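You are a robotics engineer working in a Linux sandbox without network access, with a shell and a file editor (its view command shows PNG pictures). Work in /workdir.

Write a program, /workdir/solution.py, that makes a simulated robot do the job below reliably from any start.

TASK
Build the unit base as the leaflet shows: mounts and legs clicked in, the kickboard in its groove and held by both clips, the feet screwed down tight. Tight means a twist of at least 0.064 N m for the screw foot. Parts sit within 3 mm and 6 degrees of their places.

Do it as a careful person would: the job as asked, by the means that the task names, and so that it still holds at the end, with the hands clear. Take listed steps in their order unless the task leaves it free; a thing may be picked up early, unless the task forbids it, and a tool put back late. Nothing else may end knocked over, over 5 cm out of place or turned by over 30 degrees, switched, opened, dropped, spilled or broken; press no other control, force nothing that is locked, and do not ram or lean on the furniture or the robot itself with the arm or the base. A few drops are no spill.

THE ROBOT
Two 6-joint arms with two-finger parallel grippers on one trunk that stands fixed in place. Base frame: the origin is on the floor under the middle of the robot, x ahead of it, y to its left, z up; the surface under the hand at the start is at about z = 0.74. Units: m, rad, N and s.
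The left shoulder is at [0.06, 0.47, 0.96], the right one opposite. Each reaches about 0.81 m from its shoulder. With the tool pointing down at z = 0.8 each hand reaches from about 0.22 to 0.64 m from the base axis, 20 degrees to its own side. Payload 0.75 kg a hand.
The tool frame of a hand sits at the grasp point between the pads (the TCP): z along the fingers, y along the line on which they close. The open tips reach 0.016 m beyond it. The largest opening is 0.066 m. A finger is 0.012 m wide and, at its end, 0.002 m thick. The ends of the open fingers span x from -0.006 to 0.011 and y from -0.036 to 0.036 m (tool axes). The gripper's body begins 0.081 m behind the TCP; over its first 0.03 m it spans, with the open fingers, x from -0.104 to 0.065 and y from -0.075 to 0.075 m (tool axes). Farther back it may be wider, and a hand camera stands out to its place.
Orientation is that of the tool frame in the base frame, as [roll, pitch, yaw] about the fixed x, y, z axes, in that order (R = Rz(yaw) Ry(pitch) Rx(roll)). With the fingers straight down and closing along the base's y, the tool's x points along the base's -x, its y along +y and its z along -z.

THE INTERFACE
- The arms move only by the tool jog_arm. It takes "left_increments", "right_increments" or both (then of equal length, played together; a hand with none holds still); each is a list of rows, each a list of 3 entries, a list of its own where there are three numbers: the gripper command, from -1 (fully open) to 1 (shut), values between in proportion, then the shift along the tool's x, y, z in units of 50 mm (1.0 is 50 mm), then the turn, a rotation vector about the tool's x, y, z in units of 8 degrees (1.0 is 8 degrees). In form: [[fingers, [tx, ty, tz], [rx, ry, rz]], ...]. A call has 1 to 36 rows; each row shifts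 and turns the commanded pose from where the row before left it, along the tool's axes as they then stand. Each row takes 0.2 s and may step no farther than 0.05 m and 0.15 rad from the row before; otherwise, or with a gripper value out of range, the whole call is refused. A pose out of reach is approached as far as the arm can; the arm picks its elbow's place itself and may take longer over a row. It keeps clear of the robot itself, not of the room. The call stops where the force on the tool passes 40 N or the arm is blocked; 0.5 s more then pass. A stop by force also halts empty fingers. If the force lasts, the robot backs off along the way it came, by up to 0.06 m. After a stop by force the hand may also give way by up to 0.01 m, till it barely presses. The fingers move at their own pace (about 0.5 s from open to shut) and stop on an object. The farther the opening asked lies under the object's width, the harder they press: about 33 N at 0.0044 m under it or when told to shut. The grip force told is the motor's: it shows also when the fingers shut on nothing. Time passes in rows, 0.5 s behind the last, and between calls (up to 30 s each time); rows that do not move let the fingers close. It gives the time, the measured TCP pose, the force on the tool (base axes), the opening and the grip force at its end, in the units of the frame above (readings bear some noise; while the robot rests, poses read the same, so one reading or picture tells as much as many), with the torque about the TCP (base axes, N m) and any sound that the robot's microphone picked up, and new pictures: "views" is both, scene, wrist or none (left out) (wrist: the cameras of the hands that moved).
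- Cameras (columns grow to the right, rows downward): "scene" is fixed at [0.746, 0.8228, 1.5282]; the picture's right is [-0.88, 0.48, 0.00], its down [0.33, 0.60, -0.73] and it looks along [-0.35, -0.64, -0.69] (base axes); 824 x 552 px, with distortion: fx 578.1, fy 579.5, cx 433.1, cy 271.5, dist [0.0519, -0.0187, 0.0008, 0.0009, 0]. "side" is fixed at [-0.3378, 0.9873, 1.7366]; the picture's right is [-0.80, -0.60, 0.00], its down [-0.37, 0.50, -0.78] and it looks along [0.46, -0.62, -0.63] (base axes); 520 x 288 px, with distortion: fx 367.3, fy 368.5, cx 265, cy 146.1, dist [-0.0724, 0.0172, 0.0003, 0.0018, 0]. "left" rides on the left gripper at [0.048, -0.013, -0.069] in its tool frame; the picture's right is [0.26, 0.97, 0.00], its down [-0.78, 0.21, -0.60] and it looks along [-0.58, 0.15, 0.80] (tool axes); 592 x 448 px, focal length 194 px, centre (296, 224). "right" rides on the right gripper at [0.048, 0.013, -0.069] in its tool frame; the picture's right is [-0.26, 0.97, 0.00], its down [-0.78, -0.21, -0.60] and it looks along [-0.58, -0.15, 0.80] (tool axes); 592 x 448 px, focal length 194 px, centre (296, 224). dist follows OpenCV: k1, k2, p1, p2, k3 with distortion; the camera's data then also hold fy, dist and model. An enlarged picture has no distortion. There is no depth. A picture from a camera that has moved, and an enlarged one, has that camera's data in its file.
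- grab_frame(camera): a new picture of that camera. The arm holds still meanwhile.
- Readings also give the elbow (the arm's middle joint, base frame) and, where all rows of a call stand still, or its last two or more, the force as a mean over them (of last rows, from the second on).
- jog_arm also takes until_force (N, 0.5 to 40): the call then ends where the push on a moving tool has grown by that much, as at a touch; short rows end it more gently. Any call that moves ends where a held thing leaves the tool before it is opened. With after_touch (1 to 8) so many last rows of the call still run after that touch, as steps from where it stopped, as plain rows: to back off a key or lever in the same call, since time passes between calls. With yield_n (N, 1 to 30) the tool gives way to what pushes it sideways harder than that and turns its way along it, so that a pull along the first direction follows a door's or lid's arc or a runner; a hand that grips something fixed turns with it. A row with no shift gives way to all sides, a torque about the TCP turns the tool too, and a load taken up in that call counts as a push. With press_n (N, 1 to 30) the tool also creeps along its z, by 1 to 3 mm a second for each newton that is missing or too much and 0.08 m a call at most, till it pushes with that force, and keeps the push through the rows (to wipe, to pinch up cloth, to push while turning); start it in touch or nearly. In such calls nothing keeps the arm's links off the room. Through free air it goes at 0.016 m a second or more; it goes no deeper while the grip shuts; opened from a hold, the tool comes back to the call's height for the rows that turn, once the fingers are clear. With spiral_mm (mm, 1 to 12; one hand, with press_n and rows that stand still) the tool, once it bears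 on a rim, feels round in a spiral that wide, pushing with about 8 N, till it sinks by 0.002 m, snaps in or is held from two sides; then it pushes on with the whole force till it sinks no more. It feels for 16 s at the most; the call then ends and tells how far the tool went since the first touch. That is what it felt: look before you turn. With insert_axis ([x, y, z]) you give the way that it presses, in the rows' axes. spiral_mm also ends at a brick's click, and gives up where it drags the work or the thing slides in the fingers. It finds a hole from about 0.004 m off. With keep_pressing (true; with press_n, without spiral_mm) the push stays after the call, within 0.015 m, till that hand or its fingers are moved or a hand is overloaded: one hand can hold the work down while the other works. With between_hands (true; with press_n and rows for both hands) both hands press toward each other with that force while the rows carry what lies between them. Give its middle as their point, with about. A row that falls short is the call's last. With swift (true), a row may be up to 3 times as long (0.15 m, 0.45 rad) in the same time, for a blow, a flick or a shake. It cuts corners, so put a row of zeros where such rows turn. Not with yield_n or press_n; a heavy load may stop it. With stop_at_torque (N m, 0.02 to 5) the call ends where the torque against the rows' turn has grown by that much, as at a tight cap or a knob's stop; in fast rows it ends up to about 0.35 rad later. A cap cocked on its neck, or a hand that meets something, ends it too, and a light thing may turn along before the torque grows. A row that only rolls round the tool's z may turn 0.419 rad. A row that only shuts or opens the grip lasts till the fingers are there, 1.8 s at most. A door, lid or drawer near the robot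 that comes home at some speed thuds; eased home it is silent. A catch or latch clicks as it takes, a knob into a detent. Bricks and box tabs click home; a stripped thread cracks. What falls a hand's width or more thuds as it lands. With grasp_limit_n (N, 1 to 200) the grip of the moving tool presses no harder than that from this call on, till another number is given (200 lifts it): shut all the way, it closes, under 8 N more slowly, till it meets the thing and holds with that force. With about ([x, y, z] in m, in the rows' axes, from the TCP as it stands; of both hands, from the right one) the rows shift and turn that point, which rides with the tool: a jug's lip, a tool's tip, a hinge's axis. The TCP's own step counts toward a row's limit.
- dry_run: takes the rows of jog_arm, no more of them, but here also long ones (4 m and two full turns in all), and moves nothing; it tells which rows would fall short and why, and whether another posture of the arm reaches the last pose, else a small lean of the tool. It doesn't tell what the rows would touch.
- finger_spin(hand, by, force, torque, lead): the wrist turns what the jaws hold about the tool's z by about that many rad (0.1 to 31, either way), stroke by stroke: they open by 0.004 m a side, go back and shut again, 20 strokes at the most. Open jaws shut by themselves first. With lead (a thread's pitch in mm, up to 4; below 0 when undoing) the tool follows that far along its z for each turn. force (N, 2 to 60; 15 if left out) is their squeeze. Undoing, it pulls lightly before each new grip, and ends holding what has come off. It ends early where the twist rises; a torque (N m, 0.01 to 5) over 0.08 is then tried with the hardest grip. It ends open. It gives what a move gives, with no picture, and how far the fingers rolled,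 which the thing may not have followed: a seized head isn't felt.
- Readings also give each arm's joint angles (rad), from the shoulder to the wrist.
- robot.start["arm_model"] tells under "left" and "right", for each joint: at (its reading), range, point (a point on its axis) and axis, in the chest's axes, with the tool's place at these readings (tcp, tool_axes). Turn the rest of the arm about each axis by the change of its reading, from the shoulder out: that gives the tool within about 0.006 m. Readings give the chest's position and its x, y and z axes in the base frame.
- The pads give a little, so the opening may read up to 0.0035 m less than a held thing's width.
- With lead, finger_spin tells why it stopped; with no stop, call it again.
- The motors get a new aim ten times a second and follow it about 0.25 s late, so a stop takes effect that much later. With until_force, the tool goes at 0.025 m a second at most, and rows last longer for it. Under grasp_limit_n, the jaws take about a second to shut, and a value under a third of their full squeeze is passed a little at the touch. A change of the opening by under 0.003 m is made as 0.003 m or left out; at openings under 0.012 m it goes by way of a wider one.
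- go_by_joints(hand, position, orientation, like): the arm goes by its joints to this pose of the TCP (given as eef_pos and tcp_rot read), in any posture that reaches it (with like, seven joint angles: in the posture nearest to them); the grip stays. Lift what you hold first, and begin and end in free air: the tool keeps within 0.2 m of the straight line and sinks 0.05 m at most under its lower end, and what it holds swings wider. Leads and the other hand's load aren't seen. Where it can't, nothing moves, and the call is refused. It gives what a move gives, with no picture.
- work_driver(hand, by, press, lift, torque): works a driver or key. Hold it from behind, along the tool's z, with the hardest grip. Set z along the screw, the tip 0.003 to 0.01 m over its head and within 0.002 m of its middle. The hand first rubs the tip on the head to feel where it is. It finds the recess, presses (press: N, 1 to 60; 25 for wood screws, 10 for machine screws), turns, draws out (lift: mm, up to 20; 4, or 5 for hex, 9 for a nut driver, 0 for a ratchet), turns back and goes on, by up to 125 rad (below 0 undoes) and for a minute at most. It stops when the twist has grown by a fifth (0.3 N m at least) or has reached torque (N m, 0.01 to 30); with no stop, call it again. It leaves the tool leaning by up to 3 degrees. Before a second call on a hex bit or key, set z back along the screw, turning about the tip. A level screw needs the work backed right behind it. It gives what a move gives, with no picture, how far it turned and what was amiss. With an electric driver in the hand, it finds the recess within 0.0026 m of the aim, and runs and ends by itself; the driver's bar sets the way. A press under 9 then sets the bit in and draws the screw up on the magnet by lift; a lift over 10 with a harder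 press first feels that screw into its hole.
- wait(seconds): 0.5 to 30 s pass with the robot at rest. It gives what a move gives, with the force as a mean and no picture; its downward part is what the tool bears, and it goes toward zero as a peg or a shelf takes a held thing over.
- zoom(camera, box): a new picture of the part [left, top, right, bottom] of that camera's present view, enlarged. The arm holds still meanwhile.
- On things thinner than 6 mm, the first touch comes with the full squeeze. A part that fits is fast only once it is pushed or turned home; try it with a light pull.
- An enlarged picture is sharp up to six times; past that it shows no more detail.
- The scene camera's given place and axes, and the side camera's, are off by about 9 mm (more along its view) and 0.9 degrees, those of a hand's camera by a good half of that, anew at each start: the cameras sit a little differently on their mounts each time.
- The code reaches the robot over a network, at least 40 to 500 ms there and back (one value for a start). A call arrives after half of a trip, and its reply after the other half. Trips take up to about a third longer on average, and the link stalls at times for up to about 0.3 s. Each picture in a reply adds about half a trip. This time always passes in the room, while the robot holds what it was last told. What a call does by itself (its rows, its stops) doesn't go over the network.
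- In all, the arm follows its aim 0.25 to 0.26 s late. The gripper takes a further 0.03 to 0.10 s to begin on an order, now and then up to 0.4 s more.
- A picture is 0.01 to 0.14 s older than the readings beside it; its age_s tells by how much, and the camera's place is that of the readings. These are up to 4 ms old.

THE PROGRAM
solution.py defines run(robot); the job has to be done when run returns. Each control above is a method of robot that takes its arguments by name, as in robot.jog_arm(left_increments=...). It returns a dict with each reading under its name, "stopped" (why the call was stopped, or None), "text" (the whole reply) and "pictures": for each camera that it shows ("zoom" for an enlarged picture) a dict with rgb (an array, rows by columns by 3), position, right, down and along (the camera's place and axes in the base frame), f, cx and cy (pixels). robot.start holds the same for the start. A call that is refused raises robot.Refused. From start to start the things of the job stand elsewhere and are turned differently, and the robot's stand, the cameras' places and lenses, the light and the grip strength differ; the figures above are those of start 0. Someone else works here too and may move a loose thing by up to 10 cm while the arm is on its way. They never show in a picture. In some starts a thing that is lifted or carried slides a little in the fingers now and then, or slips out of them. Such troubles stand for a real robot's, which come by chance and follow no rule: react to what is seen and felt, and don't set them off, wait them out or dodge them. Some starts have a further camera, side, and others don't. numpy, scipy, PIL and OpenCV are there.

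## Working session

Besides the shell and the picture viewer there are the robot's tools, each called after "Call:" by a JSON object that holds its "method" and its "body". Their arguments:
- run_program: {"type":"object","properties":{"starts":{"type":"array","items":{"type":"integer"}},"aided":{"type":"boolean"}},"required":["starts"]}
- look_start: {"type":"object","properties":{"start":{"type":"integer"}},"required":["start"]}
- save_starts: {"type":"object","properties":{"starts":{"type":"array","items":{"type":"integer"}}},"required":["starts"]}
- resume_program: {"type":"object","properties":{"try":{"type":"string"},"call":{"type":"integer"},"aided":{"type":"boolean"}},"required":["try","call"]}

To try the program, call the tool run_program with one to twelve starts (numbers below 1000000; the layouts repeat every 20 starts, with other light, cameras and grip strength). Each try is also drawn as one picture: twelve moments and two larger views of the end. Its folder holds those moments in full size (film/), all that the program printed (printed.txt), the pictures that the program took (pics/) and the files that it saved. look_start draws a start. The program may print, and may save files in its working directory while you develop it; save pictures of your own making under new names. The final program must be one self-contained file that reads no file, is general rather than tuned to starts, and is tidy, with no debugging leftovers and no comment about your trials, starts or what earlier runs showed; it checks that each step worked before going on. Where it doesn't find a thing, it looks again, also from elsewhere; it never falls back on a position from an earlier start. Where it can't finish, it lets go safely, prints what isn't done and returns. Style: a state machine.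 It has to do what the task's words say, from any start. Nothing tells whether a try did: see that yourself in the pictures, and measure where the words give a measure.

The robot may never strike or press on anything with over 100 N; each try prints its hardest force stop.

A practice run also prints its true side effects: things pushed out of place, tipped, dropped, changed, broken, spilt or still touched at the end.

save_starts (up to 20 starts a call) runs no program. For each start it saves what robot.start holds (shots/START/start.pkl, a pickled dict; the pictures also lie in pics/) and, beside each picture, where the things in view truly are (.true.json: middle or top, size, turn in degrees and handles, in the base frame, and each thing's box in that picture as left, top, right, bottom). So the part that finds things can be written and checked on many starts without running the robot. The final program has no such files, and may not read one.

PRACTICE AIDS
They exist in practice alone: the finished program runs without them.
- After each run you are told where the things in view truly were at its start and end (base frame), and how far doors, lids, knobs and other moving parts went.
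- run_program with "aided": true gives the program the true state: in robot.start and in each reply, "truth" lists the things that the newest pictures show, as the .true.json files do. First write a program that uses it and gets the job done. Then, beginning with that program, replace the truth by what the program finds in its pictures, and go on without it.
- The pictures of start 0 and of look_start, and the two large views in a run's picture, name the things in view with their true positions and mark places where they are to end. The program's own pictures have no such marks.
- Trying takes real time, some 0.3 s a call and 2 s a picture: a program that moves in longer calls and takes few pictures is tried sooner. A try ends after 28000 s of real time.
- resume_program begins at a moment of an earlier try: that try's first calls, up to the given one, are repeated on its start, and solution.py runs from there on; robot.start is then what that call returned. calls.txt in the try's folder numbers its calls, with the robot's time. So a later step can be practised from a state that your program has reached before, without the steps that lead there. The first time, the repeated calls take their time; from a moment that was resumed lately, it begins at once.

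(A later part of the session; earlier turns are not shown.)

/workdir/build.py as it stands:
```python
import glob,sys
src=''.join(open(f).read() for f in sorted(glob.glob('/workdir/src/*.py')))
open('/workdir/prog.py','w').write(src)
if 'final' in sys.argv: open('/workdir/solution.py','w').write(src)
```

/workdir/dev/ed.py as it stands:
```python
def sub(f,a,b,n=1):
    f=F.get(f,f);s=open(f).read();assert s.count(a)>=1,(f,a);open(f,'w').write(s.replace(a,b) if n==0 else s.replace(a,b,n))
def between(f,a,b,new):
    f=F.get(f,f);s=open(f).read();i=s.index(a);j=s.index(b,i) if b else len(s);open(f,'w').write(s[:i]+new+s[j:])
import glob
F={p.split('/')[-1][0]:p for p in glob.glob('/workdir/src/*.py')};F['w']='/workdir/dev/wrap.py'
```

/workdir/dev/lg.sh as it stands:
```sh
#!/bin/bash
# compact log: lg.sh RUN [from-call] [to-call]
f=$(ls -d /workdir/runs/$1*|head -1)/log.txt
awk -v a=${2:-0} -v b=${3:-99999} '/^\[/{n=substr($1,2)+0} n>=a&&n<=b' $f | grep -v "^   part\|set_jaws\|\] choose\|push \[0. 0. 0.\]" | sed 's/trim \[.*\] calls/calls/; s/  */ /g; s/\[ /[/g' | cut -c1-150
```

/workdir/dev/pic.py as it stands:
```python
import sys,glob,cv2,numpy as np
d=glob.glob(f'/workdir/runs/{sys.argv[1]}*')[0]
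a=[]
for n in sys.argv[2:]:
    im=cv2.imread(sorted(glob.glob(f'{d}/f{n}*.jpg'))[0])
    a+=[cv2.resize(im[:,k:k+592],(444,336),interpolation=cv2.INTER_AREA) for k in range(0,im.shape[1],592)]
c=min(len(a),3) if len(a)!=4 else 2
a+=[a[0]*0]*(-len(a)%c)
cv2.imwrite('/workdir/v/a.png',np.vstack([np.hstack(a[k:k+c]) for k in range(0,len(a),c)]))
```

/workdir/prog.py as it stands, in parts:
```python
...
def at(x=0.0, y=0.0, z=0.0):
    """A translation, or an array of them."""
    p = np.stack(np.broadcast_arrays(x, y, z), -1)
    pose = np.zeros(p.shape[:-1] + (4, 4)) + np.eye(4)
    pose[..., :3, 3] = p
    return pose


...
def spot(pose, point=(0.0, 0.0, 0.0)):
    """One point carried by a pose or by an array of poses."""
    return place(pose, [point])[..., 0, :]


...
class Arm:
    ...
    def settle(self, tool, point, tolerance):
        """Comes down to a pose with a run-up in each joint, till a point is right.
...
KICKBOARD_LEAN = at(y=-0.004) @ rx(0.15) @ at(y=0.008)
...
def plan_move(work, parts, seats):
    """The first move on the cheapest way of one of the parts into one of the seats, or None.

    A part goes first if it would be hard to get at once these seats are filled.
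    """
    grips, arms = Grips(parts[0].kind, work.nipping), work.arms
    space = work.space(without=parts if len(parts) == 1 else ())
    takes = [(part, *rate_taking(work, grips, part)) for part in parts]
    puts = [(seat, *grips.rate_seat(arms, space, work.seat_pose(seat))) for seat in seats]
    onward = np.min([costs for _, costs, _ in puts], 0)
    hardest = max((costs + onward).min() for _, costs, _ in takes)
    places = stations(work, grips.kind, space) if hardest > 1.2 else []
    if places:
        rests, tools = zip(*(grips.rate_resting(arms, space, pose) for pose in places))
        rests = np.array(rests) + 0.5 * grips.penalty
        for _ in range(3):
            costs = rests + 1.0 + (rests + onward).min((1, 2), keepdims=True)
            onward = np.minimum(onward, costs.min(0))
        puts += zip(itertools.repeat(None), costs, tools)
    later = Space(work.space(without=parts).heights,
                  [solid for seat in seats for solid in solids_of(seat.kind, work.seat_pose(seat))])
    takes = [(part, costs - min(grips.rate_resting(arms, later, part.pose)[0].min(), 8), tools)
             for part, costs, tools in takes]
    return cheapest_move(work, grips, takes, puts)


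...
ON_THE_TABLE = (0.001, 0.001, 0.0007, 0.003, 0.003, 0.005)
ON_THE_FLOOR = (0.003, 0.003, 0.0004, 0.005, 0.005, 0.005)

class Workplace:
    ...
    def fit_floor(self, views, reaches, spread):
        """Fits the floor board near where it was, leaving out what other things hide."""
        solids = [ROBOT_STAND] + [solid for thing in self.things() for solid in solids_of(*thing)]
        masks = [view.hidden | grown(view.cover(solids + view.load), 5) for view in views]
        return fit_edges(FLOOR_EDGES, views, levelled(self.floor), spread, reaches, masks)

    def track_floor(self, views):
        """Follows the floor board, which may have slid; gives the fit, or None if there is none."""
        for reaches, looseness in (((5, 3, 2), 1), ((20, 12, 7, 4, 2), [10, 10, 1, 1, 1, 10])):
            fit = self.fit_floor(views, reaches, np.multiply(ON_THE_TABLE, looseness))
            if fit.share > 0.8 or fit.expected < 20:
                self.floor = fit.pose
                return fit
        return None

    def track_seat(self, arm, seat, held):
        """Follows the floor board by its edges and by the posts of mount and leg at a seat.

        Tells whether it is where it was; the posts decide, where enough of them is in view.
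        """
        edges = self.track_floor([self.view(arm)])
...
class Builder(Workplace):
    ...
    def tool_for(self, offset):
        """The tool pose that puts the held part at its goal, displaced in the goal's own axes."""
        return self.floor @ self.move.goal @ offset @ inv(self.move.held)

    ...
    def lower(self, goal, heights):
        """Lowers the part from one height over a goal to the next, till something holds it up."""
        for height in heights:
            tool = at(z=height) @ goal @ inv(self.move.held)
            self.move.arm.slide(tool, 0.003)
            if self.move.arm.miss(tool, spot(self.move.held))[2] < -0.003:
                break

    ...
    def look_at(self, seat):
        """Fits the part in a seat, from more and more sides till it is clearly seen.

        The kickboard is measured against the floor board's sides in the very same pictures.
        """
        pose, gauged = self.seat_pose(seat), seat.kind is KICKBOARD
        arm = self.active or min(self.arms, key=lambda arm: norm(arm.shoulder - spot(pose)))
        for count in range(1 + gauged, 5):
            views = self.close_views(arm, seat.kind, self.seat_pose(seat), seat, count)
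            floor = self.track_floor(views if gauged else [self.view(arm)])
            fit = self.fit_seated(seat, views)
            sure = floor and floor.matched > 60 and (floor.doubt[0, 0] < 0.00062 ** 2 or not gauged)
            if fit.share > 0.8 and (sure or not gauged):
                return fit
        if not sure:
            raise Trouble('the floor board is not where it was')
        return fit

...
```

```bash
cd /workdir; bash dev/lg.sh 040_start225 790 900 | cut -c1-200 | grep -v '^\[.*jog' | head -60; echo; bash dev/lg.sh 040_start231 1010 1090 | cut -c1-200 | head -50
```

```text
[790 t1462 r1132 c109] check 
 fit f0796_88_check_floor 199 1.00 d [0.1 -0. -0.1] [0. -0. 0.]
 fit f0796_89_check_leg 113 0.96 d [-0. 0.4 0.4] [-0.9 -0.2 -1.7]
[796 t1470 r1138 c110] drag_floor 
 fit f0803_90_drag_floor_leg 96 0.99 d [-0.4 -0.2 -0.2] [0. -0. 0.]
 settle [0.34 0.28 -0.44] calls 3
 reach [0.63 -0.13 0.03] calls 1
 reach [-0.67 2.55 0.05] calls 1
 reach [-1.04 2.6 0.31] calls 1
 reach [-1.05 2.49 0.28] calls 1
 reach [-1.31 2.41 0.46] calls 1
 reach [-1.73 2.5 0.45] calls 1
[818 t1512 r1167 c110] find_floor 
 fit f0823_91_find_floor_floor 279 1.00 d [-1.5 -1.3 -0.4] [0.1 0.1 0.3]
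 floor [352.5 -12.5 758. ] -80.5
[823 t1526 r1176 c111] examine left kickboard at [494. 314. 745.] tilt 0 lean 0/0 w 0.016 -> seat[-0. -112. -5.]
 fit f0830_92_examine_kickboard 348 0.91 d [0. -0.2 -0.3] [0. -0. -0.]
[830 t1540 r1184 c112] pick left kickboard at [494. 315. 744.] tilt 0 lean 0/0 w 0.016 -> seat[-0. -112. -5.]
 fit f0837_93_pick_kickboard 111 0.90 d [1.3 -0. 0.1] [-0.1 0.1 0. ]
 settle [-0.65 -0.41 0.93] calls 2
 reach [-0.09 -1.38 0.8 ] calls 1
[843 t1567 r1201 c112] carry left kickboard at [494. 315. 745.] tilt 0 lean 0/0 w 0.016 -> seat[-0. -112. -5.]
 fit f0848_94_carry_kickboard 94 0.98 d [-0. 0.9 -1.8] [0.2 0.6 -0.6]
 fit f0849_95_carry_floor 64 1.00 d [-0. 0. -0.2] [-0. 0. 0.1]
 fit f0850_96_carry_mount 64 0.86 d [0.2 0.1 -0.1] [0.1 0.2 -0. ]
[850 t1579 r1212 c112] slot_in 
 settle [-2.32 -0.86 0.43] calls 6
 height -1.8 xy [2.4 2.5] F [0.7 -3.6 7.4]
 height 3.2 xy [2.9 2. ] F [-0.7 4.6 4.1]
 fit f0869_97_slot_in_kickboard 91 0.95 d [-0. -0.9 -6. ] [-0.2 0.4 -0.2]
 settle [0.54 0.02 -0.18] calls 1
 height -1.7 xy [-1.4 2.8] F [-0.3 1. 6.4]
 height 3.1 xy [1.3 2.1] F [-2. 4.9 3.4]
 fit f0883_98_slot_in_kickboard 94 0.99 d [-0. -0.5 -6.8] [-0.1 0.4 0.2]
 settle [-1.02 -0.74 -1.72] calls 5
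 height -2.4 xy [0.3 3.3] F [-0.1 -0.4 3.9]
 height 2.8 xy [1.7 2.3] F [-3.5 10.3 2.5]
 fit f0901_99_slot_in_kickboard 93 0.97 d [-0. -0.8 -7.4] [-0.2 0.9 -0. ]
!! slot_in: the kickboard does not go into the groove

[1016 t1819 r1428 c182] carry left clip at [420. 494. 740.] tilt 1 lean 1/0 w 0.041 -> seat[100. -68. 57.]
 fit f1020_22_carry_clip 162 0.99 d [0.4 -0.5 0.5] [-0.1 -0. -0.3]
 fit f1021_23_carry_floor 20 1.00 d [0.1 -0. 0. ] [0. -0. -0.]
 fit f1022_24_carry_leg 193 0.99 d [0. -0.4 -0.2] [0. 0. -0.]
[1022 t1829 r1438 c183] insert 
 settle [-0.53 -0.04 -0.7 ] calls 5
 height 24.3 xy [0. -0.5] F [1.2 -0.4 2.6]
[1029 t1842 r1448 c183] hook_in 
 height 17.8 xy [0.1 -0.9] F [0.8 -1.3 2.6]
[1034 t1848 r1456 c183] release 
[1038 t1854 r1460 c183] check 
 fit f1044_25_check_floor 42 1.00 d [0.1 -0.1 0. ] [-0. -0. 0.]
 fit f1044_26_check_clip 21 1.00 d [3.9 -0.9 -4.1] [-0. -0.3 -1.2]
[1044 t1862 r1466 c183] check 
 fit f1050_27_check_floor 313 1.00 d [-0.1 0.3 -0. ] [0. 0. -0.1]
 fit f1050_28_check_kickboard 225 0.96 d [-0.6 0.3 -0.6] [0.2 0.1 -0.1]
[1050 t1872 r1473 c184] regrip 
 fit f1056_29_regrip_clip 25 0.31 d [1.5 9.2 0.9] [0.4 0.4 7.4]
!! regrip: the clip is not under the hand
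[1056 t1888 r1482 c184] recover 
[1061 t1899 r1488 c185] find_floor 
 fit f1064_30_find_floor_floor 70 1.00 d [0.1 0.1 0.1] [-0.1 0.1 0. ]
 fit f1064_31_find_floor_floor 0 0.00 d [0. -0. 0.] [0. 0. 0.]
 fit f1067_32_find_floor_floor 115 1.00 d [0.5 0.2 0.3] [-0.1 0. -0. ]
 floor [359.3 127.6 758. ] -84.8
[1067 t1912 r1496 c185] check 
 fit f1071_33_check_floor 22 1.00 d [-0.2 -0. -0.1] [-0. 0. 0.]
 fit f1071_34_check_clip 78 1.00 d [-0.9 -0.1 0.3] [-0.2 -0.2 -1.4]
[1071 t1919 r1501 c186] examine right foot at [397. -352. 740.] tilt 0 lean 0/0 w 0.050 -> seat[100. -68. 81.]
 fit f1081_35_examine_foot 360 0.94 d [0.3 0.5 0.4] [0.1 0.5 0.5]
 fit f1081_36_examine_foot 303 0.75 d [-0.2 0.4 -0.3] [-0. 0.3 0.2]
[1081 t1941 r1513 c187] pick right foot at [397. -351. 741.] tilt 0 lean 0/0 w 0.050 -> seat[100. -68. 81.]
 fit f1087_37_pick_foot 188 0.96 d [-0.4 -0.6 0. ] [0.1 -0.1 0.3]
 settle [-0.05 -0.51 -0.74] calls 2
 reach [-0.23 -0.38 -1.41] calls 1
```

```bash
cd /workdir; export OMP_NUM_THREADS=1; python3 dev/pic.py 040_start230 0947_00 0960_03 1745_05 1755_08; bash dev/lg.sh 040_start225 901 960 | cut -c1-200 | head -40; bash dev/lg.sh 040_start230 1800 1890 | cut -c1-200 | head -40
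```

```text
[901 t1658 r1289 c113] recover 
[904 t1670 r1298 c113] find_floor 
 fit f0907_00_find_floor_floor 217 1.00 d [-0.3 -0. -0.4] [0.1 -0.1 -0. ]
 floor [352.6 -12.4 758. ] -80.4
[907 t1678 r1305 c114] carry left kickboard at [494. 315. 745.] tilt 0 lean 2/2 w 0.016 -> seat[0. -112. -5.]
 fit f0912_01_carry_kickboard 99 0.99 d [-0. -0.5 -5.8] [-0.1 -0.2 0.1]
 fit f0913_02_carry_floor 66 1.00 d [0. 0.1 -0.1] [-0. 0. -0.]
 fit f0914_03_carry_mount 85 0.97 d [-0. 0.1 -0.2] [-0.2 -0. -0.1]
[914 t1695 r1319 c114] slot_in 
 settle [0.25 0.79 0.87] calls 3
 height -2.0 xy [-0.4 2.3] F [-1.3 1.8 8.7]
 height 3.0 xy [3.4 1.9] F [-1.8 2.5 6.6]
 fit f0930_04_slot_in_kickboard 95 0.96 d [-0. -1.2 -6.1] [-0.3 0.7 -0.1]
 settle [-0.74 0.85 -0.34] calls 5
 height 0.8 xy [1.3 4.3] F [-0.4 -0.1 4.6]
 height 0.0 xy [2.6 0.7] F [-3. 8.5 0.6]
[945 t1746 r1366 c115] true_up 
[950 t1751 r1372 c115] release 
[954 t1757 r1377 c115] check 
 fit f0962_05_check_floor 250 1.00 d [0.2 0. -0.4] [0. 0. 0.]
 fit f0962_06_check_kickboard 226 0.97 d [-1.4 -0.2 -0.6] [0.4 0. -0. ]
[1802 t3139 r2395 c161] true_up 
[1806 t3143 r2402 c161] release 
[1810 t3148 r2408 c161] check 
 fit f1817_24_check_floor 64 0.62 d [0.7 -0.6 0.3] [0.1 -0. -0. ]
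 fit f1817_25_check_floor 64 0.62 d [1. -0.9 0.3] [0.1 -0. -0. ]
 fit f1817_26_check_kickboard 182 0.99 d [-0.2 -0.2 -0.4] [-0. 0. -0.1]
 fit f1827_27_check_floor 179 0.73 d [0.5 0.1 0. ] [-0. -0. -0.]
 fit f1827_28_check_floor 179 0.73 d [0.6 0.1 0. ] [-0. -0. -0.]
 fit f1827_29_check_kickboard 307 0.93 d [-0.4 -0.4 -0.2] [0.3 0.1 -0. ]
 fit f1843_30_check_floor 142 0.51 d [0.4 0. -0.1] [0.1 0. 0. ]
 fit f1843_31_check_floor 142 0.51 d [0.5 0. -0.1] [0.1 0. 0. ]
 fit f1843_32_check_kickboard 392 0.94 d [-0.2 -0.3 -0.5] [0.2 0.1 -0. ]
!! check: the floor board is not where it was
[1843 t3207 r2441 c163] recover 
[1847 t3215 r2445 c163] find_floor 
 fit f1850_33_find_floor_floor 46 1.00 d [0.5 -0. -0. ] [-0. -0. -0.]
 fit f1850_34_find_floor_floor 28 0.45 d [-4. -0. 0.2] [-0. 0. -0.2]
 fit f1853_35_find_floor_floor 40 1.00 d [1.6 0. 0.4] [0.3 -0. -0.3]
 fit f1853_36_find_floor_floor 24 0.46 d [-5.4 0. -0.7] [0. 0.1 -0. ]
 fit f1856_37_find_floor_floor 57 0.50 d [0.7 0.3 -0.3] [0.1 0.2 -0.3]
 fit f1856_38_find_floor_floor 112 0.85 d [3.5 -1. -27.2] [-0.4 0.8 0.2]
 fit f1860_39_find_floor_floor 60 1.00 d [1. -0. 0.] [-0.2 -0. -0.1]
 fit f1860_40_find_floor_floor 91 0.81 d [2.4 35.7 13.1] [-1.8 4.8 0.2]
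 fit f1863_41_find_floor_floor 112 1.00 d [0.9 0.9 -1.1] [-0.2 -0.4 -0.2]
 floor [357.8 153.1 758. ] 84.6
[1863 t3249 r2464 c165] check 
 fit f1869_42_check_floor 57 0.50 d [-0.5 -0.5 0. ] [-0. -0. 0.2]
 fit f1869_43_check_floor 57 0.50 d [-0.7 -0.6 0. ] [0. -0. 0.3]
 fit f1869_44_check_kickboard 223 0.91 d [-0.4 -1.1 -0.8] [0. -0.1 0.2]
 fit f1882_45_check_floor 189 0.93 d [-0.9 -0.8 -0.3] [0. -0.1 0.2]
 fit f1882_46_check_kickboard 403 0.97 d [0.5 -0.3 -0.1] [-0.1 0.1 0. ]
[1882 t3282 r2483 c166] finish 
done 15/15 troubles 4 calls 1886 t 3291 real 2487 cpu 166
```

View /workdir/v/a.png

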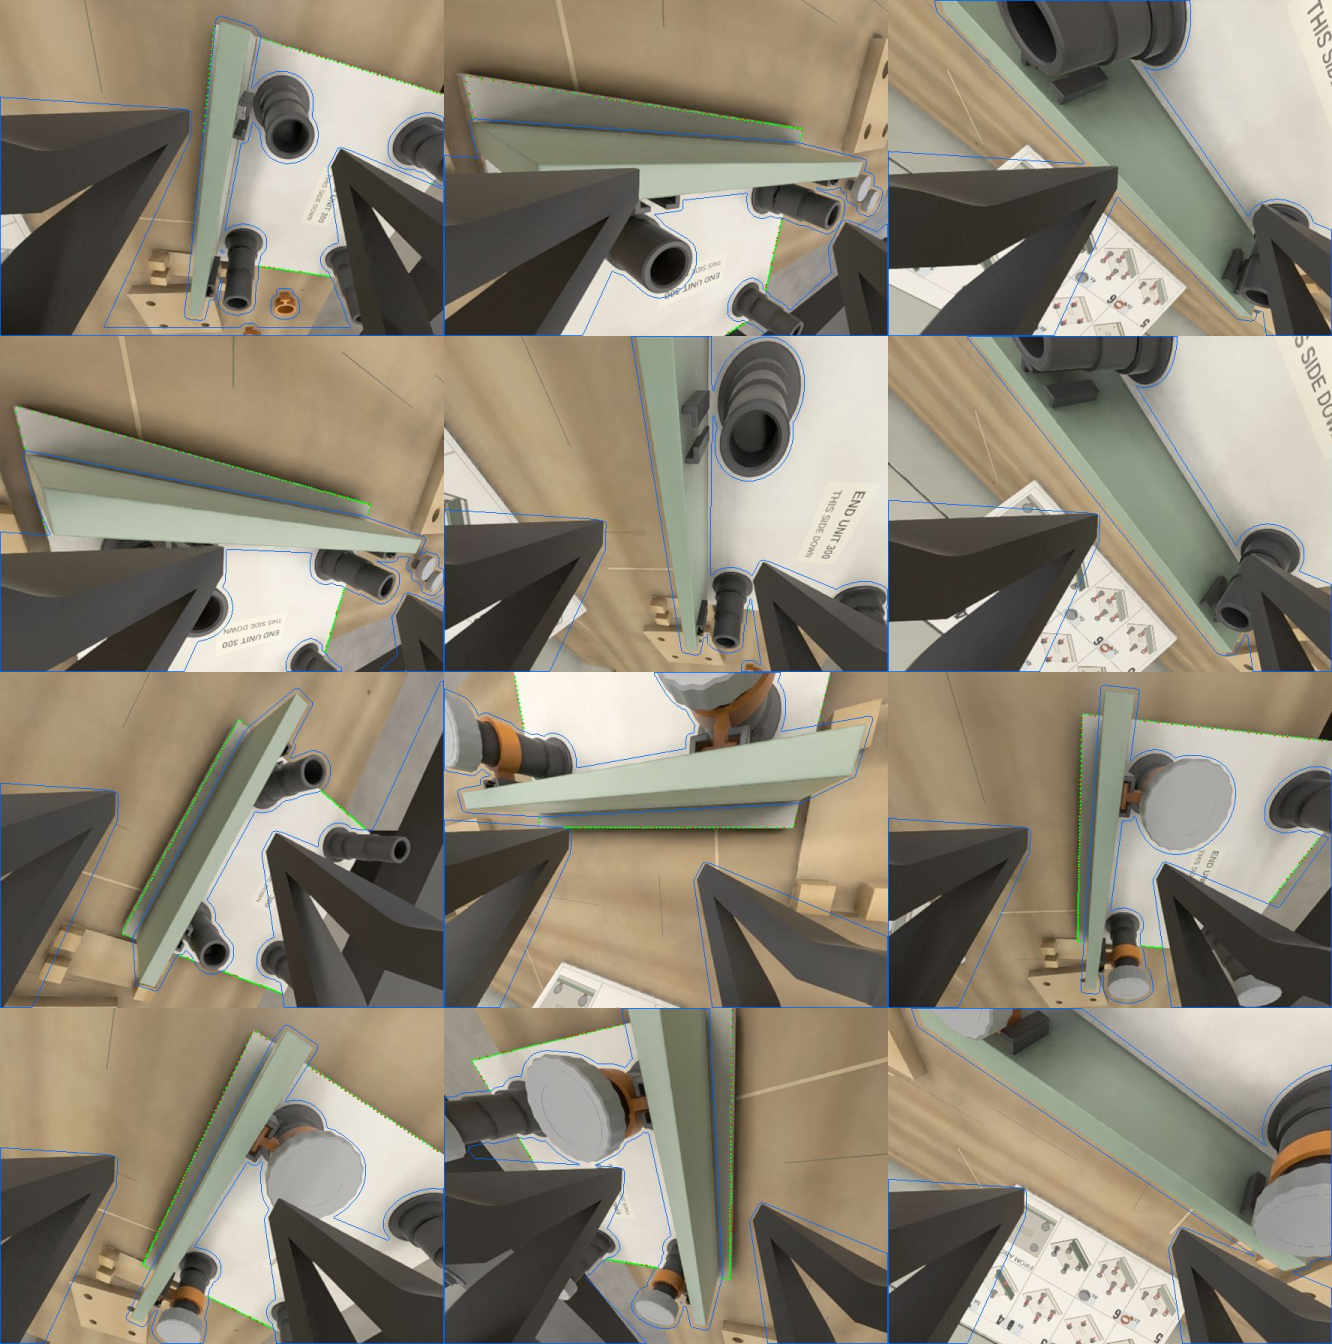

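```bash
cd /workdir; for d in runs/03[4-79]* runs/040*; do awk -v n=$(basename $d) '/^\[/{s=($0~/\] slot_in/)} s&&/height/{gsub(/\[ */,"[");printf "%s%s(y%s) ", (k++%2? "->":"| "), $2,$5} END{print n}' $d/log.txt; done | sed 's/\]//g' | cut -c1-230; grep -n "def fit_edges" -A62 src/e_view.py
```

```text
| 4.9(y4.) ->0.2(y0.4) 034_start121
| 5.4(y4.) ->0.5(y0.9) 034_start122
| 3.5(y2.3) ->0.4(y0.2) 034_start126
| 3.6(y3.3) ->0.2(y0.1) 034_start129
| 2.4(y1.8) ->1.9(y0.7) 034_start131
| 3.6(y4.4) ->0.4(y-0.1) 034_start157
| 1.4(y3.1) ->0.6(y-1.7) 035_start130
| 2.6(y4.3) ->5.0(y3.8) | 3.2(y4.5) ->4.7(y3.1) | 3.9(y4.8) ->0.4(y0.) 035_start132
| 4.6(y4.3) ->0.1(y0.1) 035_start133
| 5.6(y3.) ->-0.2(y-0.8) 035_start134
| 3.9(y3.7) ->-0.0(y0.) 035_start138
| 2.9(y4.5) ->0.3(y-0.1) 035_start139
| 4.7(y4.1) ->0.2(y0.3) 036_start140
| 1.9(y5.) ->0.0(y1.1) 036_start143
| 3.0(y5.2) ->0.1(y0.) 036_start144
| 1.6(y5.1) ->0.1(y-0.4) 036_start145
| 3.6(y2.3) ->0.8(y0.6) 036_start148
036_start155
| -2.0(y4.2) ->-0.7(y1.2) | 2.5(y4.) ->0.2(y-0.1) 037_start147
| 0.6(y1.3) ->3.1(y0.4) | 3.0(y2.9) ->0.2(y-0.5) 037_start149
| 4.1(y3.8) ->0.0(y-0.3) 037_start151
| 1.0(y5.) ->0.2(y1.5) 037_start156
| -0.8(y5.6) ->0.3(y2.6) 037_start164
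| 3.4(y2.4) ->0.3(y0.3) 037_start175
| 2.7(y3.5) ->0.3(y0.) 039_start202
039_start210
| 3.3(y4.5) ->0.0(y-0.4) 039_start213
| 2.0(y3.8) ->0.2(y0.9) 039_start214
| 5.4(y3.4) ->-0.0(y-1.2) 039_start218
| 3.5(y5.4) ->0.2(y0.1) 039_start219
| 6.2(y4.3) ->0.1(y-0.6) 040_start220
| 3.1(y4.7) ->0.2(y-0.) 040_start223
| -1.8(y2.5) ->3.2(y2.) | -1.7(y2.8) ->3.1(y2.1) | -2.4(y3.3) ->2.8(y2.3) | -2.0(y2.3) ->3.0(y1.9) | 0.8(y4.3) ->0.0(y0.7) 040_start225
| 3.0(y3.2) ->0.6(y0.1) 040_start228
| 3.8(y3.) ->0.4(y-1.1) 040_start230
| 6.3(y4.1) ->-0.0(y-1.7) 040_start231
254:def fit_edges(model, views, guess, spread, reaches, masks=None, axes=np.eye(4)):
255-    """Moves a model from a guess till its edges lie on those in the pictures.
256-
257-    spread: how far off the guess may be, along and about the axes. reaches: how far (mm) edges
258-    are sought in each round. masks: the pixels to leave out, for each view. Fitted along with
259-    the pose are how much bright areas bloom and, of several views, a small shift of each.
260-    """
261-    pivot, turn = at(*model.pivot), np.kron(np.eye(2), (inv(axes) @ guess)[:3, :3])
262-    wobble = 0.0007 if len(views) > 1 else 1e-6
263-    stiff = block_diag(turn.T / np.square(spread) @ turn, 1 / 0.25 ** 2,
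264-                       np.eye(3 * len(views)) / wobble ** 2)
265-    nudges = pivot @ np.array([pose_of(step) for step in 1e-5 * np.eye(6)]) @ inv(pivot)
266-    pose, shifts = guess, np.zeros((len(views), 3))
267-    for reach in reaches:
268-        pairs, expected = [], 0
269-        for k, view in enumerate(views):
270-            seen, hidden = pose @ at(*shifts[k]), masks[k] if masks else view.hidden
271-            points, pixels, normals = model.outline(view, seen, hidden)
272-            if len(points) > 4:
273-                scale = 1000 * view.depth(place(seen, points)) / view.f
274-                shift, found, count = model.search(
275-                    view, pixels, normals, max(2.0, round(reach / np.median(scale))), hidden)
276-                targets = pixels + shift[:, None] * normals
277-                pairs.append((k, points[found], targets[found], normals[found], scale[found]))
278-                expected += count
279-        if sum(len(pair[1]) for pair in pairs) < 12:
280-            return Fit(guess, 0, expected)
281-
282-        def misses(poses):
283-            return np.concatenate([
284-                ((targets - views[k].pixels(place(poses, points + shifts[k]))) * normals).sum(-1)
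285-                * scale for k, points, targets, normals, scale in pairs], -1)
286-
287-        pixel, bloom = np.concatenate([pair[4] for pair in pairs]), 0.0
288-        owner = np.concatenate([np.eye(len(views))[[k] * len(points)] for k, points, *_ in pairs])
289-        for power in (1, 1, 2, 2):
290-            miss = misses(pose)
291-            slope = (miss - misses(pose @ nudges)) / 1e-5
292-            slope = np.vstack([slope, pixel, *(owner.T[:, None] * slope[:3])])
293-            miss = miss - bloom * pixel
294-            weight = (1 + (miss / np.maximum(reach / 3, 0.7 * pixel)) ** 2) ** -power
295-            weight *= min(1, 60 / len(miss)) / (0.12 + 0.25 * pixel + 0.03 * reach) ** 2
296-            strayed = np.r_[step_of(inv(guess @ pivot) @ pose @ pivot), bloom, shifts.ravel()]
297-            doubt = inv(slope * weight @ slope.T + stiff)
298-            step = doubt @ (slope * weight @ miss - stiff @ strayed)
299-            pose, bloom = pose @ pivot @ pose_of(step) @ inv(pivot), bloom + step[6]
300-            shifts += step[7:].reshape(-1, 3)
301-    matched = int((abs(misses(pose) - bloom * pixel) < 0.35 + 0.6 * pixel).sum())
302-    return Fit(pose, matched, expected, doubt[:6, :6])
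303-
304-
305-FLOOR_EDGES = FloorEdges()
306-FLOOR_TOP = TABLE + FLOOR_THICKNESS
307-FREE = [0.03] * 3 + [0.1] * 3
308-
309-
310-def levelled(floor):
311-    """A pose of the floor board, laid flat on the table."""
312-    return at(*floor[:2, 3], FLOOR_TOP) @ rz(yaw_of(floor))
313-
314-
315-def level_points(height):
316-    """Every other grid cell, at a height."""
```

```bash
cd /workdir; for k in mount leg clip foot kickboard; do echo -n "$k: "; cat runs/03[79]*/log.txt runs/040*/log.txt | awk -v k="_check_$k" '$1=="fit"&&index($2,k){print $3}' | sort -n | awk '{a[NR]=$1} END{print NR" fits; lowest:",a[1],a[2],a[3],a[4],a[5],a[6],a[7],a[8],"median",a[int(NR/2)]}'; done; grep -n "class Fit" -A16 src/e_view.py
```

```text
mount: 73 fits; lowest: 97 136 145 155 160 160 166 169 median 180
leg: 72 fits; lowest: 80 80 85 86 87 88 98 98 median 108
clip: 35 fits; lowest: 20 21 22 22 22 25 26 26 median 36
foot: 68 fits; lowest: 136 137 138 142 146 153 155 158 median 175
kickboard: 83 fits; lowest: 47 96 105 115 117 145 161 162 median 234
243:class Fit:
244-    pose: np.ndarray
245-    matched: int = 0          # edge points found where the pose puts them
246-    expected: float = np.inf  # edge points that should be in view
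247-    doubt: np.ndarray = None  # covariance of the pose, in the model's axes
248-
249-    @property
250-    def share(self):
251-        return self.matched / max(self.expected, 1)
252-
253-
254-def fit_edges(model, views, guess, spread, reaches, masks=None, axes=np.eye(4)):
255-    """Moves a model from a guess till its edges lie on those in the pictures.
256-
257-    spread: how far off the guess may be, along and about the axes. reaches: how far (mm) edges
258-    are sought in each round. masks: the pixels to leave out, for each view. Fitted along with
259-    the pose are how much bright areas bloom and, of several views, a small shift of each.
```

```bash
cd /workdir/dev; export OMP_NUM_THREADS=1; python3 - <<'EOF'
from ed import *
sub('h','''        """Follows the floor board, which may have slid; gives the fit, or None if there is none."""
        for reaches, looseness in (((5, 3, 2), 1), ((20, 12, 7, 4, 2), [10, 10, 1, 1, 1, 10])):
            fit = self.fit_floor(views, reaches, np.multiply(ON_THE_TABLE, looseness))
            if fit.share > 0.8 or fit.expected < 20:
                self.floor = fit.pose
                return fit
        return None
''','''        """Follows the floor board, which may have slid; gives the fit, or None if there is none.

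        An edge in deep shadow matches badly, so fewer will do if they fix the board both ways.
        """
        fit = self.fit_floor(views, (5, 3, 2), ON_THE_TABLE)
        if fit.share <= 0.8 and fit.expected >= 20:
            fit = self.fit_floor(views, (20, 12, 7, 4, 2), AFTER_A_SLIDE)
            fixed = fit.matched > 100 and fit.doubt.diagonal()[:2].max() < 0.001 ** 2
            if fit.share <= (0.5 if fixed else 0.8) and fit.expected >= 20:
                return None
        self.floor = fit.pose
        return fit
''')
sub('h','ON_THE_FLOOR = (','AFTER_A_SLIDE = (0.01, 0.01, 0.0007, 0.003, 0.003, 0.05)\nON_THE_FLOOR = (')
sub('k','''        for _ in range(3):
            arm.settle(self.tool_for(at(z=0.014) @ KICKBOARD_LEAN), spot(move.held), 0.001)
            self.lower(self.floor @ move.goal @ KICKBOARD_LEAN, np.arange(0.006, -0.008, -0.002))
''','''        for leaning in at(y=[0, 0.0012, 0.002]) @ KICKBOARD_LEAN:
            arm.settle(self.tool_for(at(z=0.014) @ leaning), spot(move.held), 0.001)
            self.lower(self.floor @ move.goal @ leaning, np.arange(0.006, -0.008, -0.002))
''')
sub('k','''            if fit.share > 0.8 and (sure or not gauged):
''','''            if fit.share > 0.8 and (fit.matched > 30 or count > 1) and (sure or not gauged):
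''')
EOF
cd ..; python3 build.py; awk 'length>100' prog.py; python3 -c "
import prog as p,numpy as np
print((p.at(y=[0,0.0012,0.002])@p.KICKBOARD_LEAN)[:,:3,3], p.KICKBOARD_LEAN[:3,3])"; sed -n 1,200p dev/wrap.py | head -90; cat dev/st.py; ls runs/040_start230 | head -30; ls runs/040_start230/pics | wc -l
```

```text
[[0.         0.00391017 0.00119551]
 [0.         0.00511017 0.00119551]
 [0.         0.00591017 0.00119551]] [0.         0.00391017 0.00119551]
"""Development wrapper: logs, debug pictures, state pickles for resuming."""
import sys,os,json,pickle,time,io,traceback
os.environ['OMP_NUM_THREADS']='1'
sys.path.insert(0,'/workdir')
import importlib.util
import prog
from prog import *
np.set_printoptions(precision=2,suppress=True,linewidth=200)
LOG=None
def log(*a):
    print(*a,file=LOG,flush=True)
class Proxy:
    def __init__(s,r,n=0): s.r=r;s.n=n;s.start=r.start;s.Refused=r.Refused;s.t=r.start.get('time_s',0)
    def __getattr__(s,k):
        if k.startswith('__'): raise AttributeError(k)
        f=getattr(s.r,k)
        def g(**kw):
            try: out=f(**kw)
            except s.Refused as e:
                s.n+=1;log('   REFUSED',k,str(e)[:200]);raise
            s.n+=1;s.t=out.get('time_s',s.t)
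            ex=[l for l in out['text'].splitlines() if l.startswith('heard')]
            if ex or out.get('stopped'): log('   *',s.n,ex,out.get('stopped'))
            return out
        return g
class P(pickle.Pickler):
    def persistent_id(s,o): return 'robot' if isinstance(o,Proxy) else o.name if isinstance(o,Kind) else None
def dump(b,state,px):
    fv=b.first_views;b.first_views=fv[:1]
    for v in fv[:1]+[a.sight for a in b.arms if a.sight]: v.classes=None
    f=io.BytesIO();P(f).dump((b,state.__name__));b.first_views=fv
    import zlib
    open(f'st_{px.n:04d}.pz','wb').write(zlib.compress(f.getvalue(),1))
def load(path,px):
    import zlib
    class U(pickle.Unpickler):
        def persistent_load(s,o): return px if o=='robot' else [k for k in KINDS if k.name==o][0]
    b,name=U(io.BytesIO(zlib.decompress(open(path,'rb').read()))).load()
    for t in b.seats+b.parts+([b.move.part] if b.move else []): t.kind=[k for k in KINDS if k.name==t.kind.name][0]
    for a in b.arms:
        if not hasattr(a,'pose'): a.pose=a._read_pose()
    if b.move and not hasattr(b.move,'landings'): b.move.landings=[]
    if b.move and not hasattr(b.move,'drift'): b.move.drift=0.0
    if b.move and b.move.origin is None: b.move.origin=b.move.part.pose@inv(b.move.held)
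    for k,v in dict(setbacks=0,nipping=False,hindered=False,drag=None,steps=0).items(): b.__dict__.setdefault(k,v)
    if b.move: b.move.__dict__.setdefault('opening',b.move.width+JAW_ROOM)
    if not hasattr(b,'pending'): b.pending=[b.seat] if b.seat else []
    for t in b.seats: t.__dict__.setdefault('tries',0)
    return b,name
def picture(views,model,pose,masks,guess,name):
    ims=[]
    for v,m in zip(views,masks or [v.hidden for v in views]):
        im=np.ascontiguousarray(255*(v.rgb[:,:,::-1]/255)**.7).astype(np.uint8);cv2.drawContours(im,cv2.findContours(m,1,1)[0],-1,(255,100,0),1)
        for T,c in((guess,(0,0,255)),(pose,(0,255,0))):
            for u in model.outline(v,T,m)[1]:cv2.circle(im,tuple(np.round(u).astype(int)),1,c,-1)
        ims.append(cv2.resize(im,(592,448),interpolation=cv2.INTER_AREA))
    cv2.imwrite(name,np.hstack(ims),[1,80])
def instrument(px,cur):
    fe=prog.fit_edges;k=[0]
    def fit_edges(model,views,guess,spread,reaches,masks=None,axes=np.eye(4)):
        f=fe(model,views,guess,spread,reaches,masks,axes)
        if cur[0] not in('survey','calibrate','make_ready') and not(cur[0]=='find_floor' and reaches[0]>30):
            k[0]+=1;n=getattr(getattr(model,'kind',None),'name','floor');name=f'f{px.n:04d}_{k[0]%100:02d}_{cur[0]}_{n}.jpg'
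            pv=at(*model.pivot);d=step_of(inv(guess@pv)@f.pose@pv)
            log('   fit',name[:-4],f.matched,'%.2f'%f.share,'d',(d[:3]*1e3).round(1),np.degrees(d[3:]).round(1))
            picture(views,model,f.pose,masks,guess,name)
            vs=[dict(rgb=cv2.imencode('.png',v.rgb.astype(np.uint8))[1],q=v.q,width=v.width,f=v.f,centre=v.centre,size=v.size,load=v.load,arm={k:getattr(v.arm,k) for k in('side','offsets','stand','eye','wood','white','shoulder')}) for v in views]
            pickle.dump((n,vs,guess,spread,reaches,masks and [np.packbits(m>0) for m in masks],axes,(getattr(model,'above',0),n!='floor' and model.kind.pieces)),open(name[:-4]+'.pk','wb'))
        return f
    prog.fit_edges=fit_edges
    def wrap(name,text):
        f=getattr(Arm,name)
        def g(s,*a,**kw):
            n=px.n;r=f(s,*a,**kw);log('   '+name,text(s,r,*a,**kw),'calls',px.n-n);return r
        setattr(Arm,name,g)
    wrap('reach',lambda s,r,tool,a,b:f'{s.miss(tool)*1e3}')
    wrap('settle',lambda s,r,tool,point,tol:f'{s.miss(tool,point)*1e3} trim {s.trim*1e3}')
    wrap('push',lambda s,r,f:f'{np.array(f)} p {spot(s.tool(),PAD)*1e3} F {s.read("ft_force")}')
    wrap('set_jaws',lambda s,r,o,limit=200:f'{o:.4f} -> {s.read("width")} {s.read("finger_force")}')
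    sk=Builder.stroke
    def stroke(arm,left,twists):
        n=len(twists);r=sk(arm,left,twists);log('   stroke',round(left*1e3,1),r,round(np.median(twists),2),np.round(twists[max(n,len(twists)-8):],2));return r
    Builder.stroke=staticmethod(stroke)
    h=Builder.height;lastn=[0]
    def height(s):
        r=h(s);m=s.move
        if lastn[0]==px.n: return r
        lastn[0]=px.n;log('   height %.1f'%(r*1e3),'xy',(spot(inv(m.seat.local if m.seat else m.goal)@inv(s.floor)@m.arm.tool()@m.held)[:2]*1e3).round(1),'F',m.arm.read('ft_force'));return r
    Builder.height=height
def run(robot):
import sys; sys.path.insert(0,'/workdir')
from tst import *
import dev.wrap as W,glob
def state(run,n):
    d=glob.glob(f'/workdir/runs/{run}*')[0]
    return W.load(f'{d}/st_{n:04d}.pz',None)[0]
calls.txt
f0019_01_find_floor_floor.jpg
f0019_01_find_floor_floor.pk
f0168_02_examine_mount.jpg
f0168_02_examine_mount.pk
f0173_03_pick_mount.jpg
f0173_03_pick_mount.pk
f0184_04_carry_mount.jpg
f0184_04_carry_mount.pk
f0185_05_carry_floor.jpg
f0185_05_carry_floor.pk
f0207_06_check_floor.jpg
f0207_06_check_floor.pk
f0207_07_check_mount.jpg
f0207_07_check_mount.pk
f0213_08_drag_floor_mount.jpg
f0213_08_drag_floor_mount.pk
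f0233_09_find_floor_floor.jpg
f0233_09_find_floor_floor.pk
f0238_10_drag_floor_mount.jpg
f0238_10_drag_floor_mount.pk
f0257_11_find_floor_floor.jpg
f0257_11_find_floor_floor.pk
f0266_12_examine_mount.jpg
f0266_12_examine_mount.pk
f0272_13_pick_mount.jpg
f0272_13_pick_mount.pk
f0286_14_carry_mount.jpg
f0286_14_carry_mount.pk
f0287_15_carry_floor.jpg
588
```

```bash
cd /workdir; grep -l "\.pk'" dev/*.py | head; cat $(grep -l "unpackbits" dev/*.py | head -1) | head -40; grep -h "^   fit.*_floor " runs/03[679]*/log.txt runs/040*/log.txt | grep -v find_floor | awk '$3>100 && $4>0.5 && $4<=0.8' | sed 's/  */ /g' | cut -c1-110 | awk 'NR%2==0' | head -40
```

```text
dev/ft1.py
dev/ft2.py
dev/kb.py
dev/kbt.py
dev/kput.py
dev/posts.py
dev/rail.py
dev/stand.py
dev/stand2.py
dev/wrap.py
 fit f0993_08_check_floor 232 0.75 d [-0.2 0.4 0. ] [ 0. -0.1 0. ]
 fit f0832_91_check_floor 154 0.52 d [ 1. -2.4 -0. ] [-0. 0. -0.]
 fit f0855_97_check_floor 206 0.57 d [-7. -2.4 -0.1] [ 0. -0. -0.]
 fit f1681_01_check_floor 119 0.69 d [ 0.7 0.7 -0.1] [-0. 0. 0.6]
 fit f0947_01_check_floor 138 0.66 d [0.2 0.1 0.2] [-0.1 0.1 0. ]
 fit f0960_04_check_floor 148 0.57 d [ 0. -0. 0.1] [0. 0. 0.]
 fit f1745_06_check_floor 133 0.54 d [-0.2 0. -0. ] [ 0. -0. -0.]
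 fit f1755_09_check_floor 177 0.57 d [-0.3 0.3 -0. ] [-0. 0. -0.1]
 fit f1767_12_check_floor 201 0.71 d [ 0.1 -1.2 -0. ] [ 0.1 0.1 -0.1]
 fit f1827_28_check_floor 179 0.73 d [0.6 0.1 0. ] [-0. -0. -0.]
 fit f1843_31_check_floor 142 0.51 d [ 0.5 0. -0.1] [0.1 0. 0. ]
```

```bash
cd /workdir; f=$(grep -l "f0855_97_check_floor" runs/0[34]*/log.txt); r=$(basename $(dirname $f)); echo $r; bash dev/lg.sh $r 815 900 | cut -c1-130 | head -50; python3 dev/pic.py $r 0855_97
```

```text
037_start147
[819 t1613 r1315 c121] true_up 
[821 t1616 r1317 c121] release 
[825 t1622 r1322 c121] check 
 fit f0832_90_check_floor 152 0.52 d [0. -1.9 -0.2] [0. 0. -0.]
 fit f0832_91_check_floor 154 0.52 d [1. -2.4 -0. ] [-0. 0. -0.]
 fit f0832_92_check_kickboard 185 0.98 d [0.6 -2.3 -0.4] [0.1 0.1 0.1]
 fit f0841_93_check_floor 69 0.36 d [0.1 -1.3 -0.3] [-0. 0. -0.2]
 fit f0841_94_check_floor 69 0.35 d [-6.3 -2. -0.2] [-0. 0. -0.2]
 fit f0841_95_check_kickboard 340 0.92 d [0.3 -2.4 -0.1] [0.2 -0. -0.1]
 fit f0855_96_check_floor 216 0.58 d [-0.2 -2. -0.2] [-0. -0. -0.]
 fit f0855_97_check_floor 206 0.57 d [-7. -2.4 -0.1] [0. -0. -0.]
 fit f0855_98_check_kickboard 561 0.99 d [-0.2 -2.7 -0.2] [0.2 -0. -0. ]
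!! check: the floor board is not where it was
[855 t1682 r1363 c124] recover 
[860 t1695 r1373 c124] find_floor 
 fit f0863_99_find_floor_floor 46 0.37 d [-68.4 -17. 70.1] [-21.7 0.1 0. ]
 fit f0863_00_find_floor_floor 164 1.00 d [-0.1 -0. -0.1] [0. 0. -0.]
 floor [362. -45.5 758. ] -94.0
[863 t1702 r1378 c124] check 
 fit f0869_01_check_floor 149 0.97 d [0.3 -0. -0.2] [0. -0. 0.]
 fit f0869_02_check_kickboard 145 0.70 d [0.5 -0.1 -0.6] [-0.7 0.2 0.1]
 fit f0869_03_check_kickboard 115 0.61 d [1.3 1.6 -4.8] [-2.1 0.5 1. ]
 fit f0869_04_check_kickboard 96 0.53 d [1.1 0.1 -8.8] [1.7 0.5 1.1]
 fit f0869_05_check_kickboard 105 0.50 d [0.6 1.6 -6.9] [0.3 0.9 0.8]
 fit f0878_06_check_floor 261 0.93 d [0. 0.1 -0.2] [0. 0. -0.]
 fit f0878_07_check_kickboard 245 0.73 d [0.4 -0. -1.5] [-0.3 0.1 0. ]
 fit f0878_08_check_kickboard 216 0.62 d [-1.1 3.1 -6.8] [-2.2 0.1 -0. ]
 fit f0878_09_check_kickboard 266 0.61 d [-2.2 -1. -1.4] [2.2 -0.3 -0. ]
 fit f0878_10_check_kickboard 243 0.75 d [-1.7 0.9 -11. ] [-0.8 -0. 0. ]
 fit f0891_11_check_floor 204 0.95 d [-0.1 -0. -0.3] [0. 0. 0.1]
 fit f0891_12_check_kickboard 286 0.68 d [-0.6 -0.9 -0.2] [-1.5 -0.2 -0.2]
 fit f0891_13_check_kickboard 238 0.47 d [3.9 3.7 -7.9] [0.1 -0.1 -0.1]
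 fit f0891_14_check_kickboard 192 0.36 d [-1.8 -0.9 -1.5] [-1.3 -2.2 0.3]
 fit f0891_15_check_kickboard 162 0.43 d [3.1 1.1 -8. ] [-3.6 0.4 0.4]
!! check: the kickboard is not in its seat
[891 t1763 r1423 c128] recover 
[895 t1774 r1429 c129] find_floor 
 fit f0898_16_find_floor_floor 106 1.00 d [0.2 -0.1 0.2] [0.1 -0. -0.2]
 floor [362. -46. 758.] -94.1
[898 t1782 r1435 c129] survey 
 missing []
```

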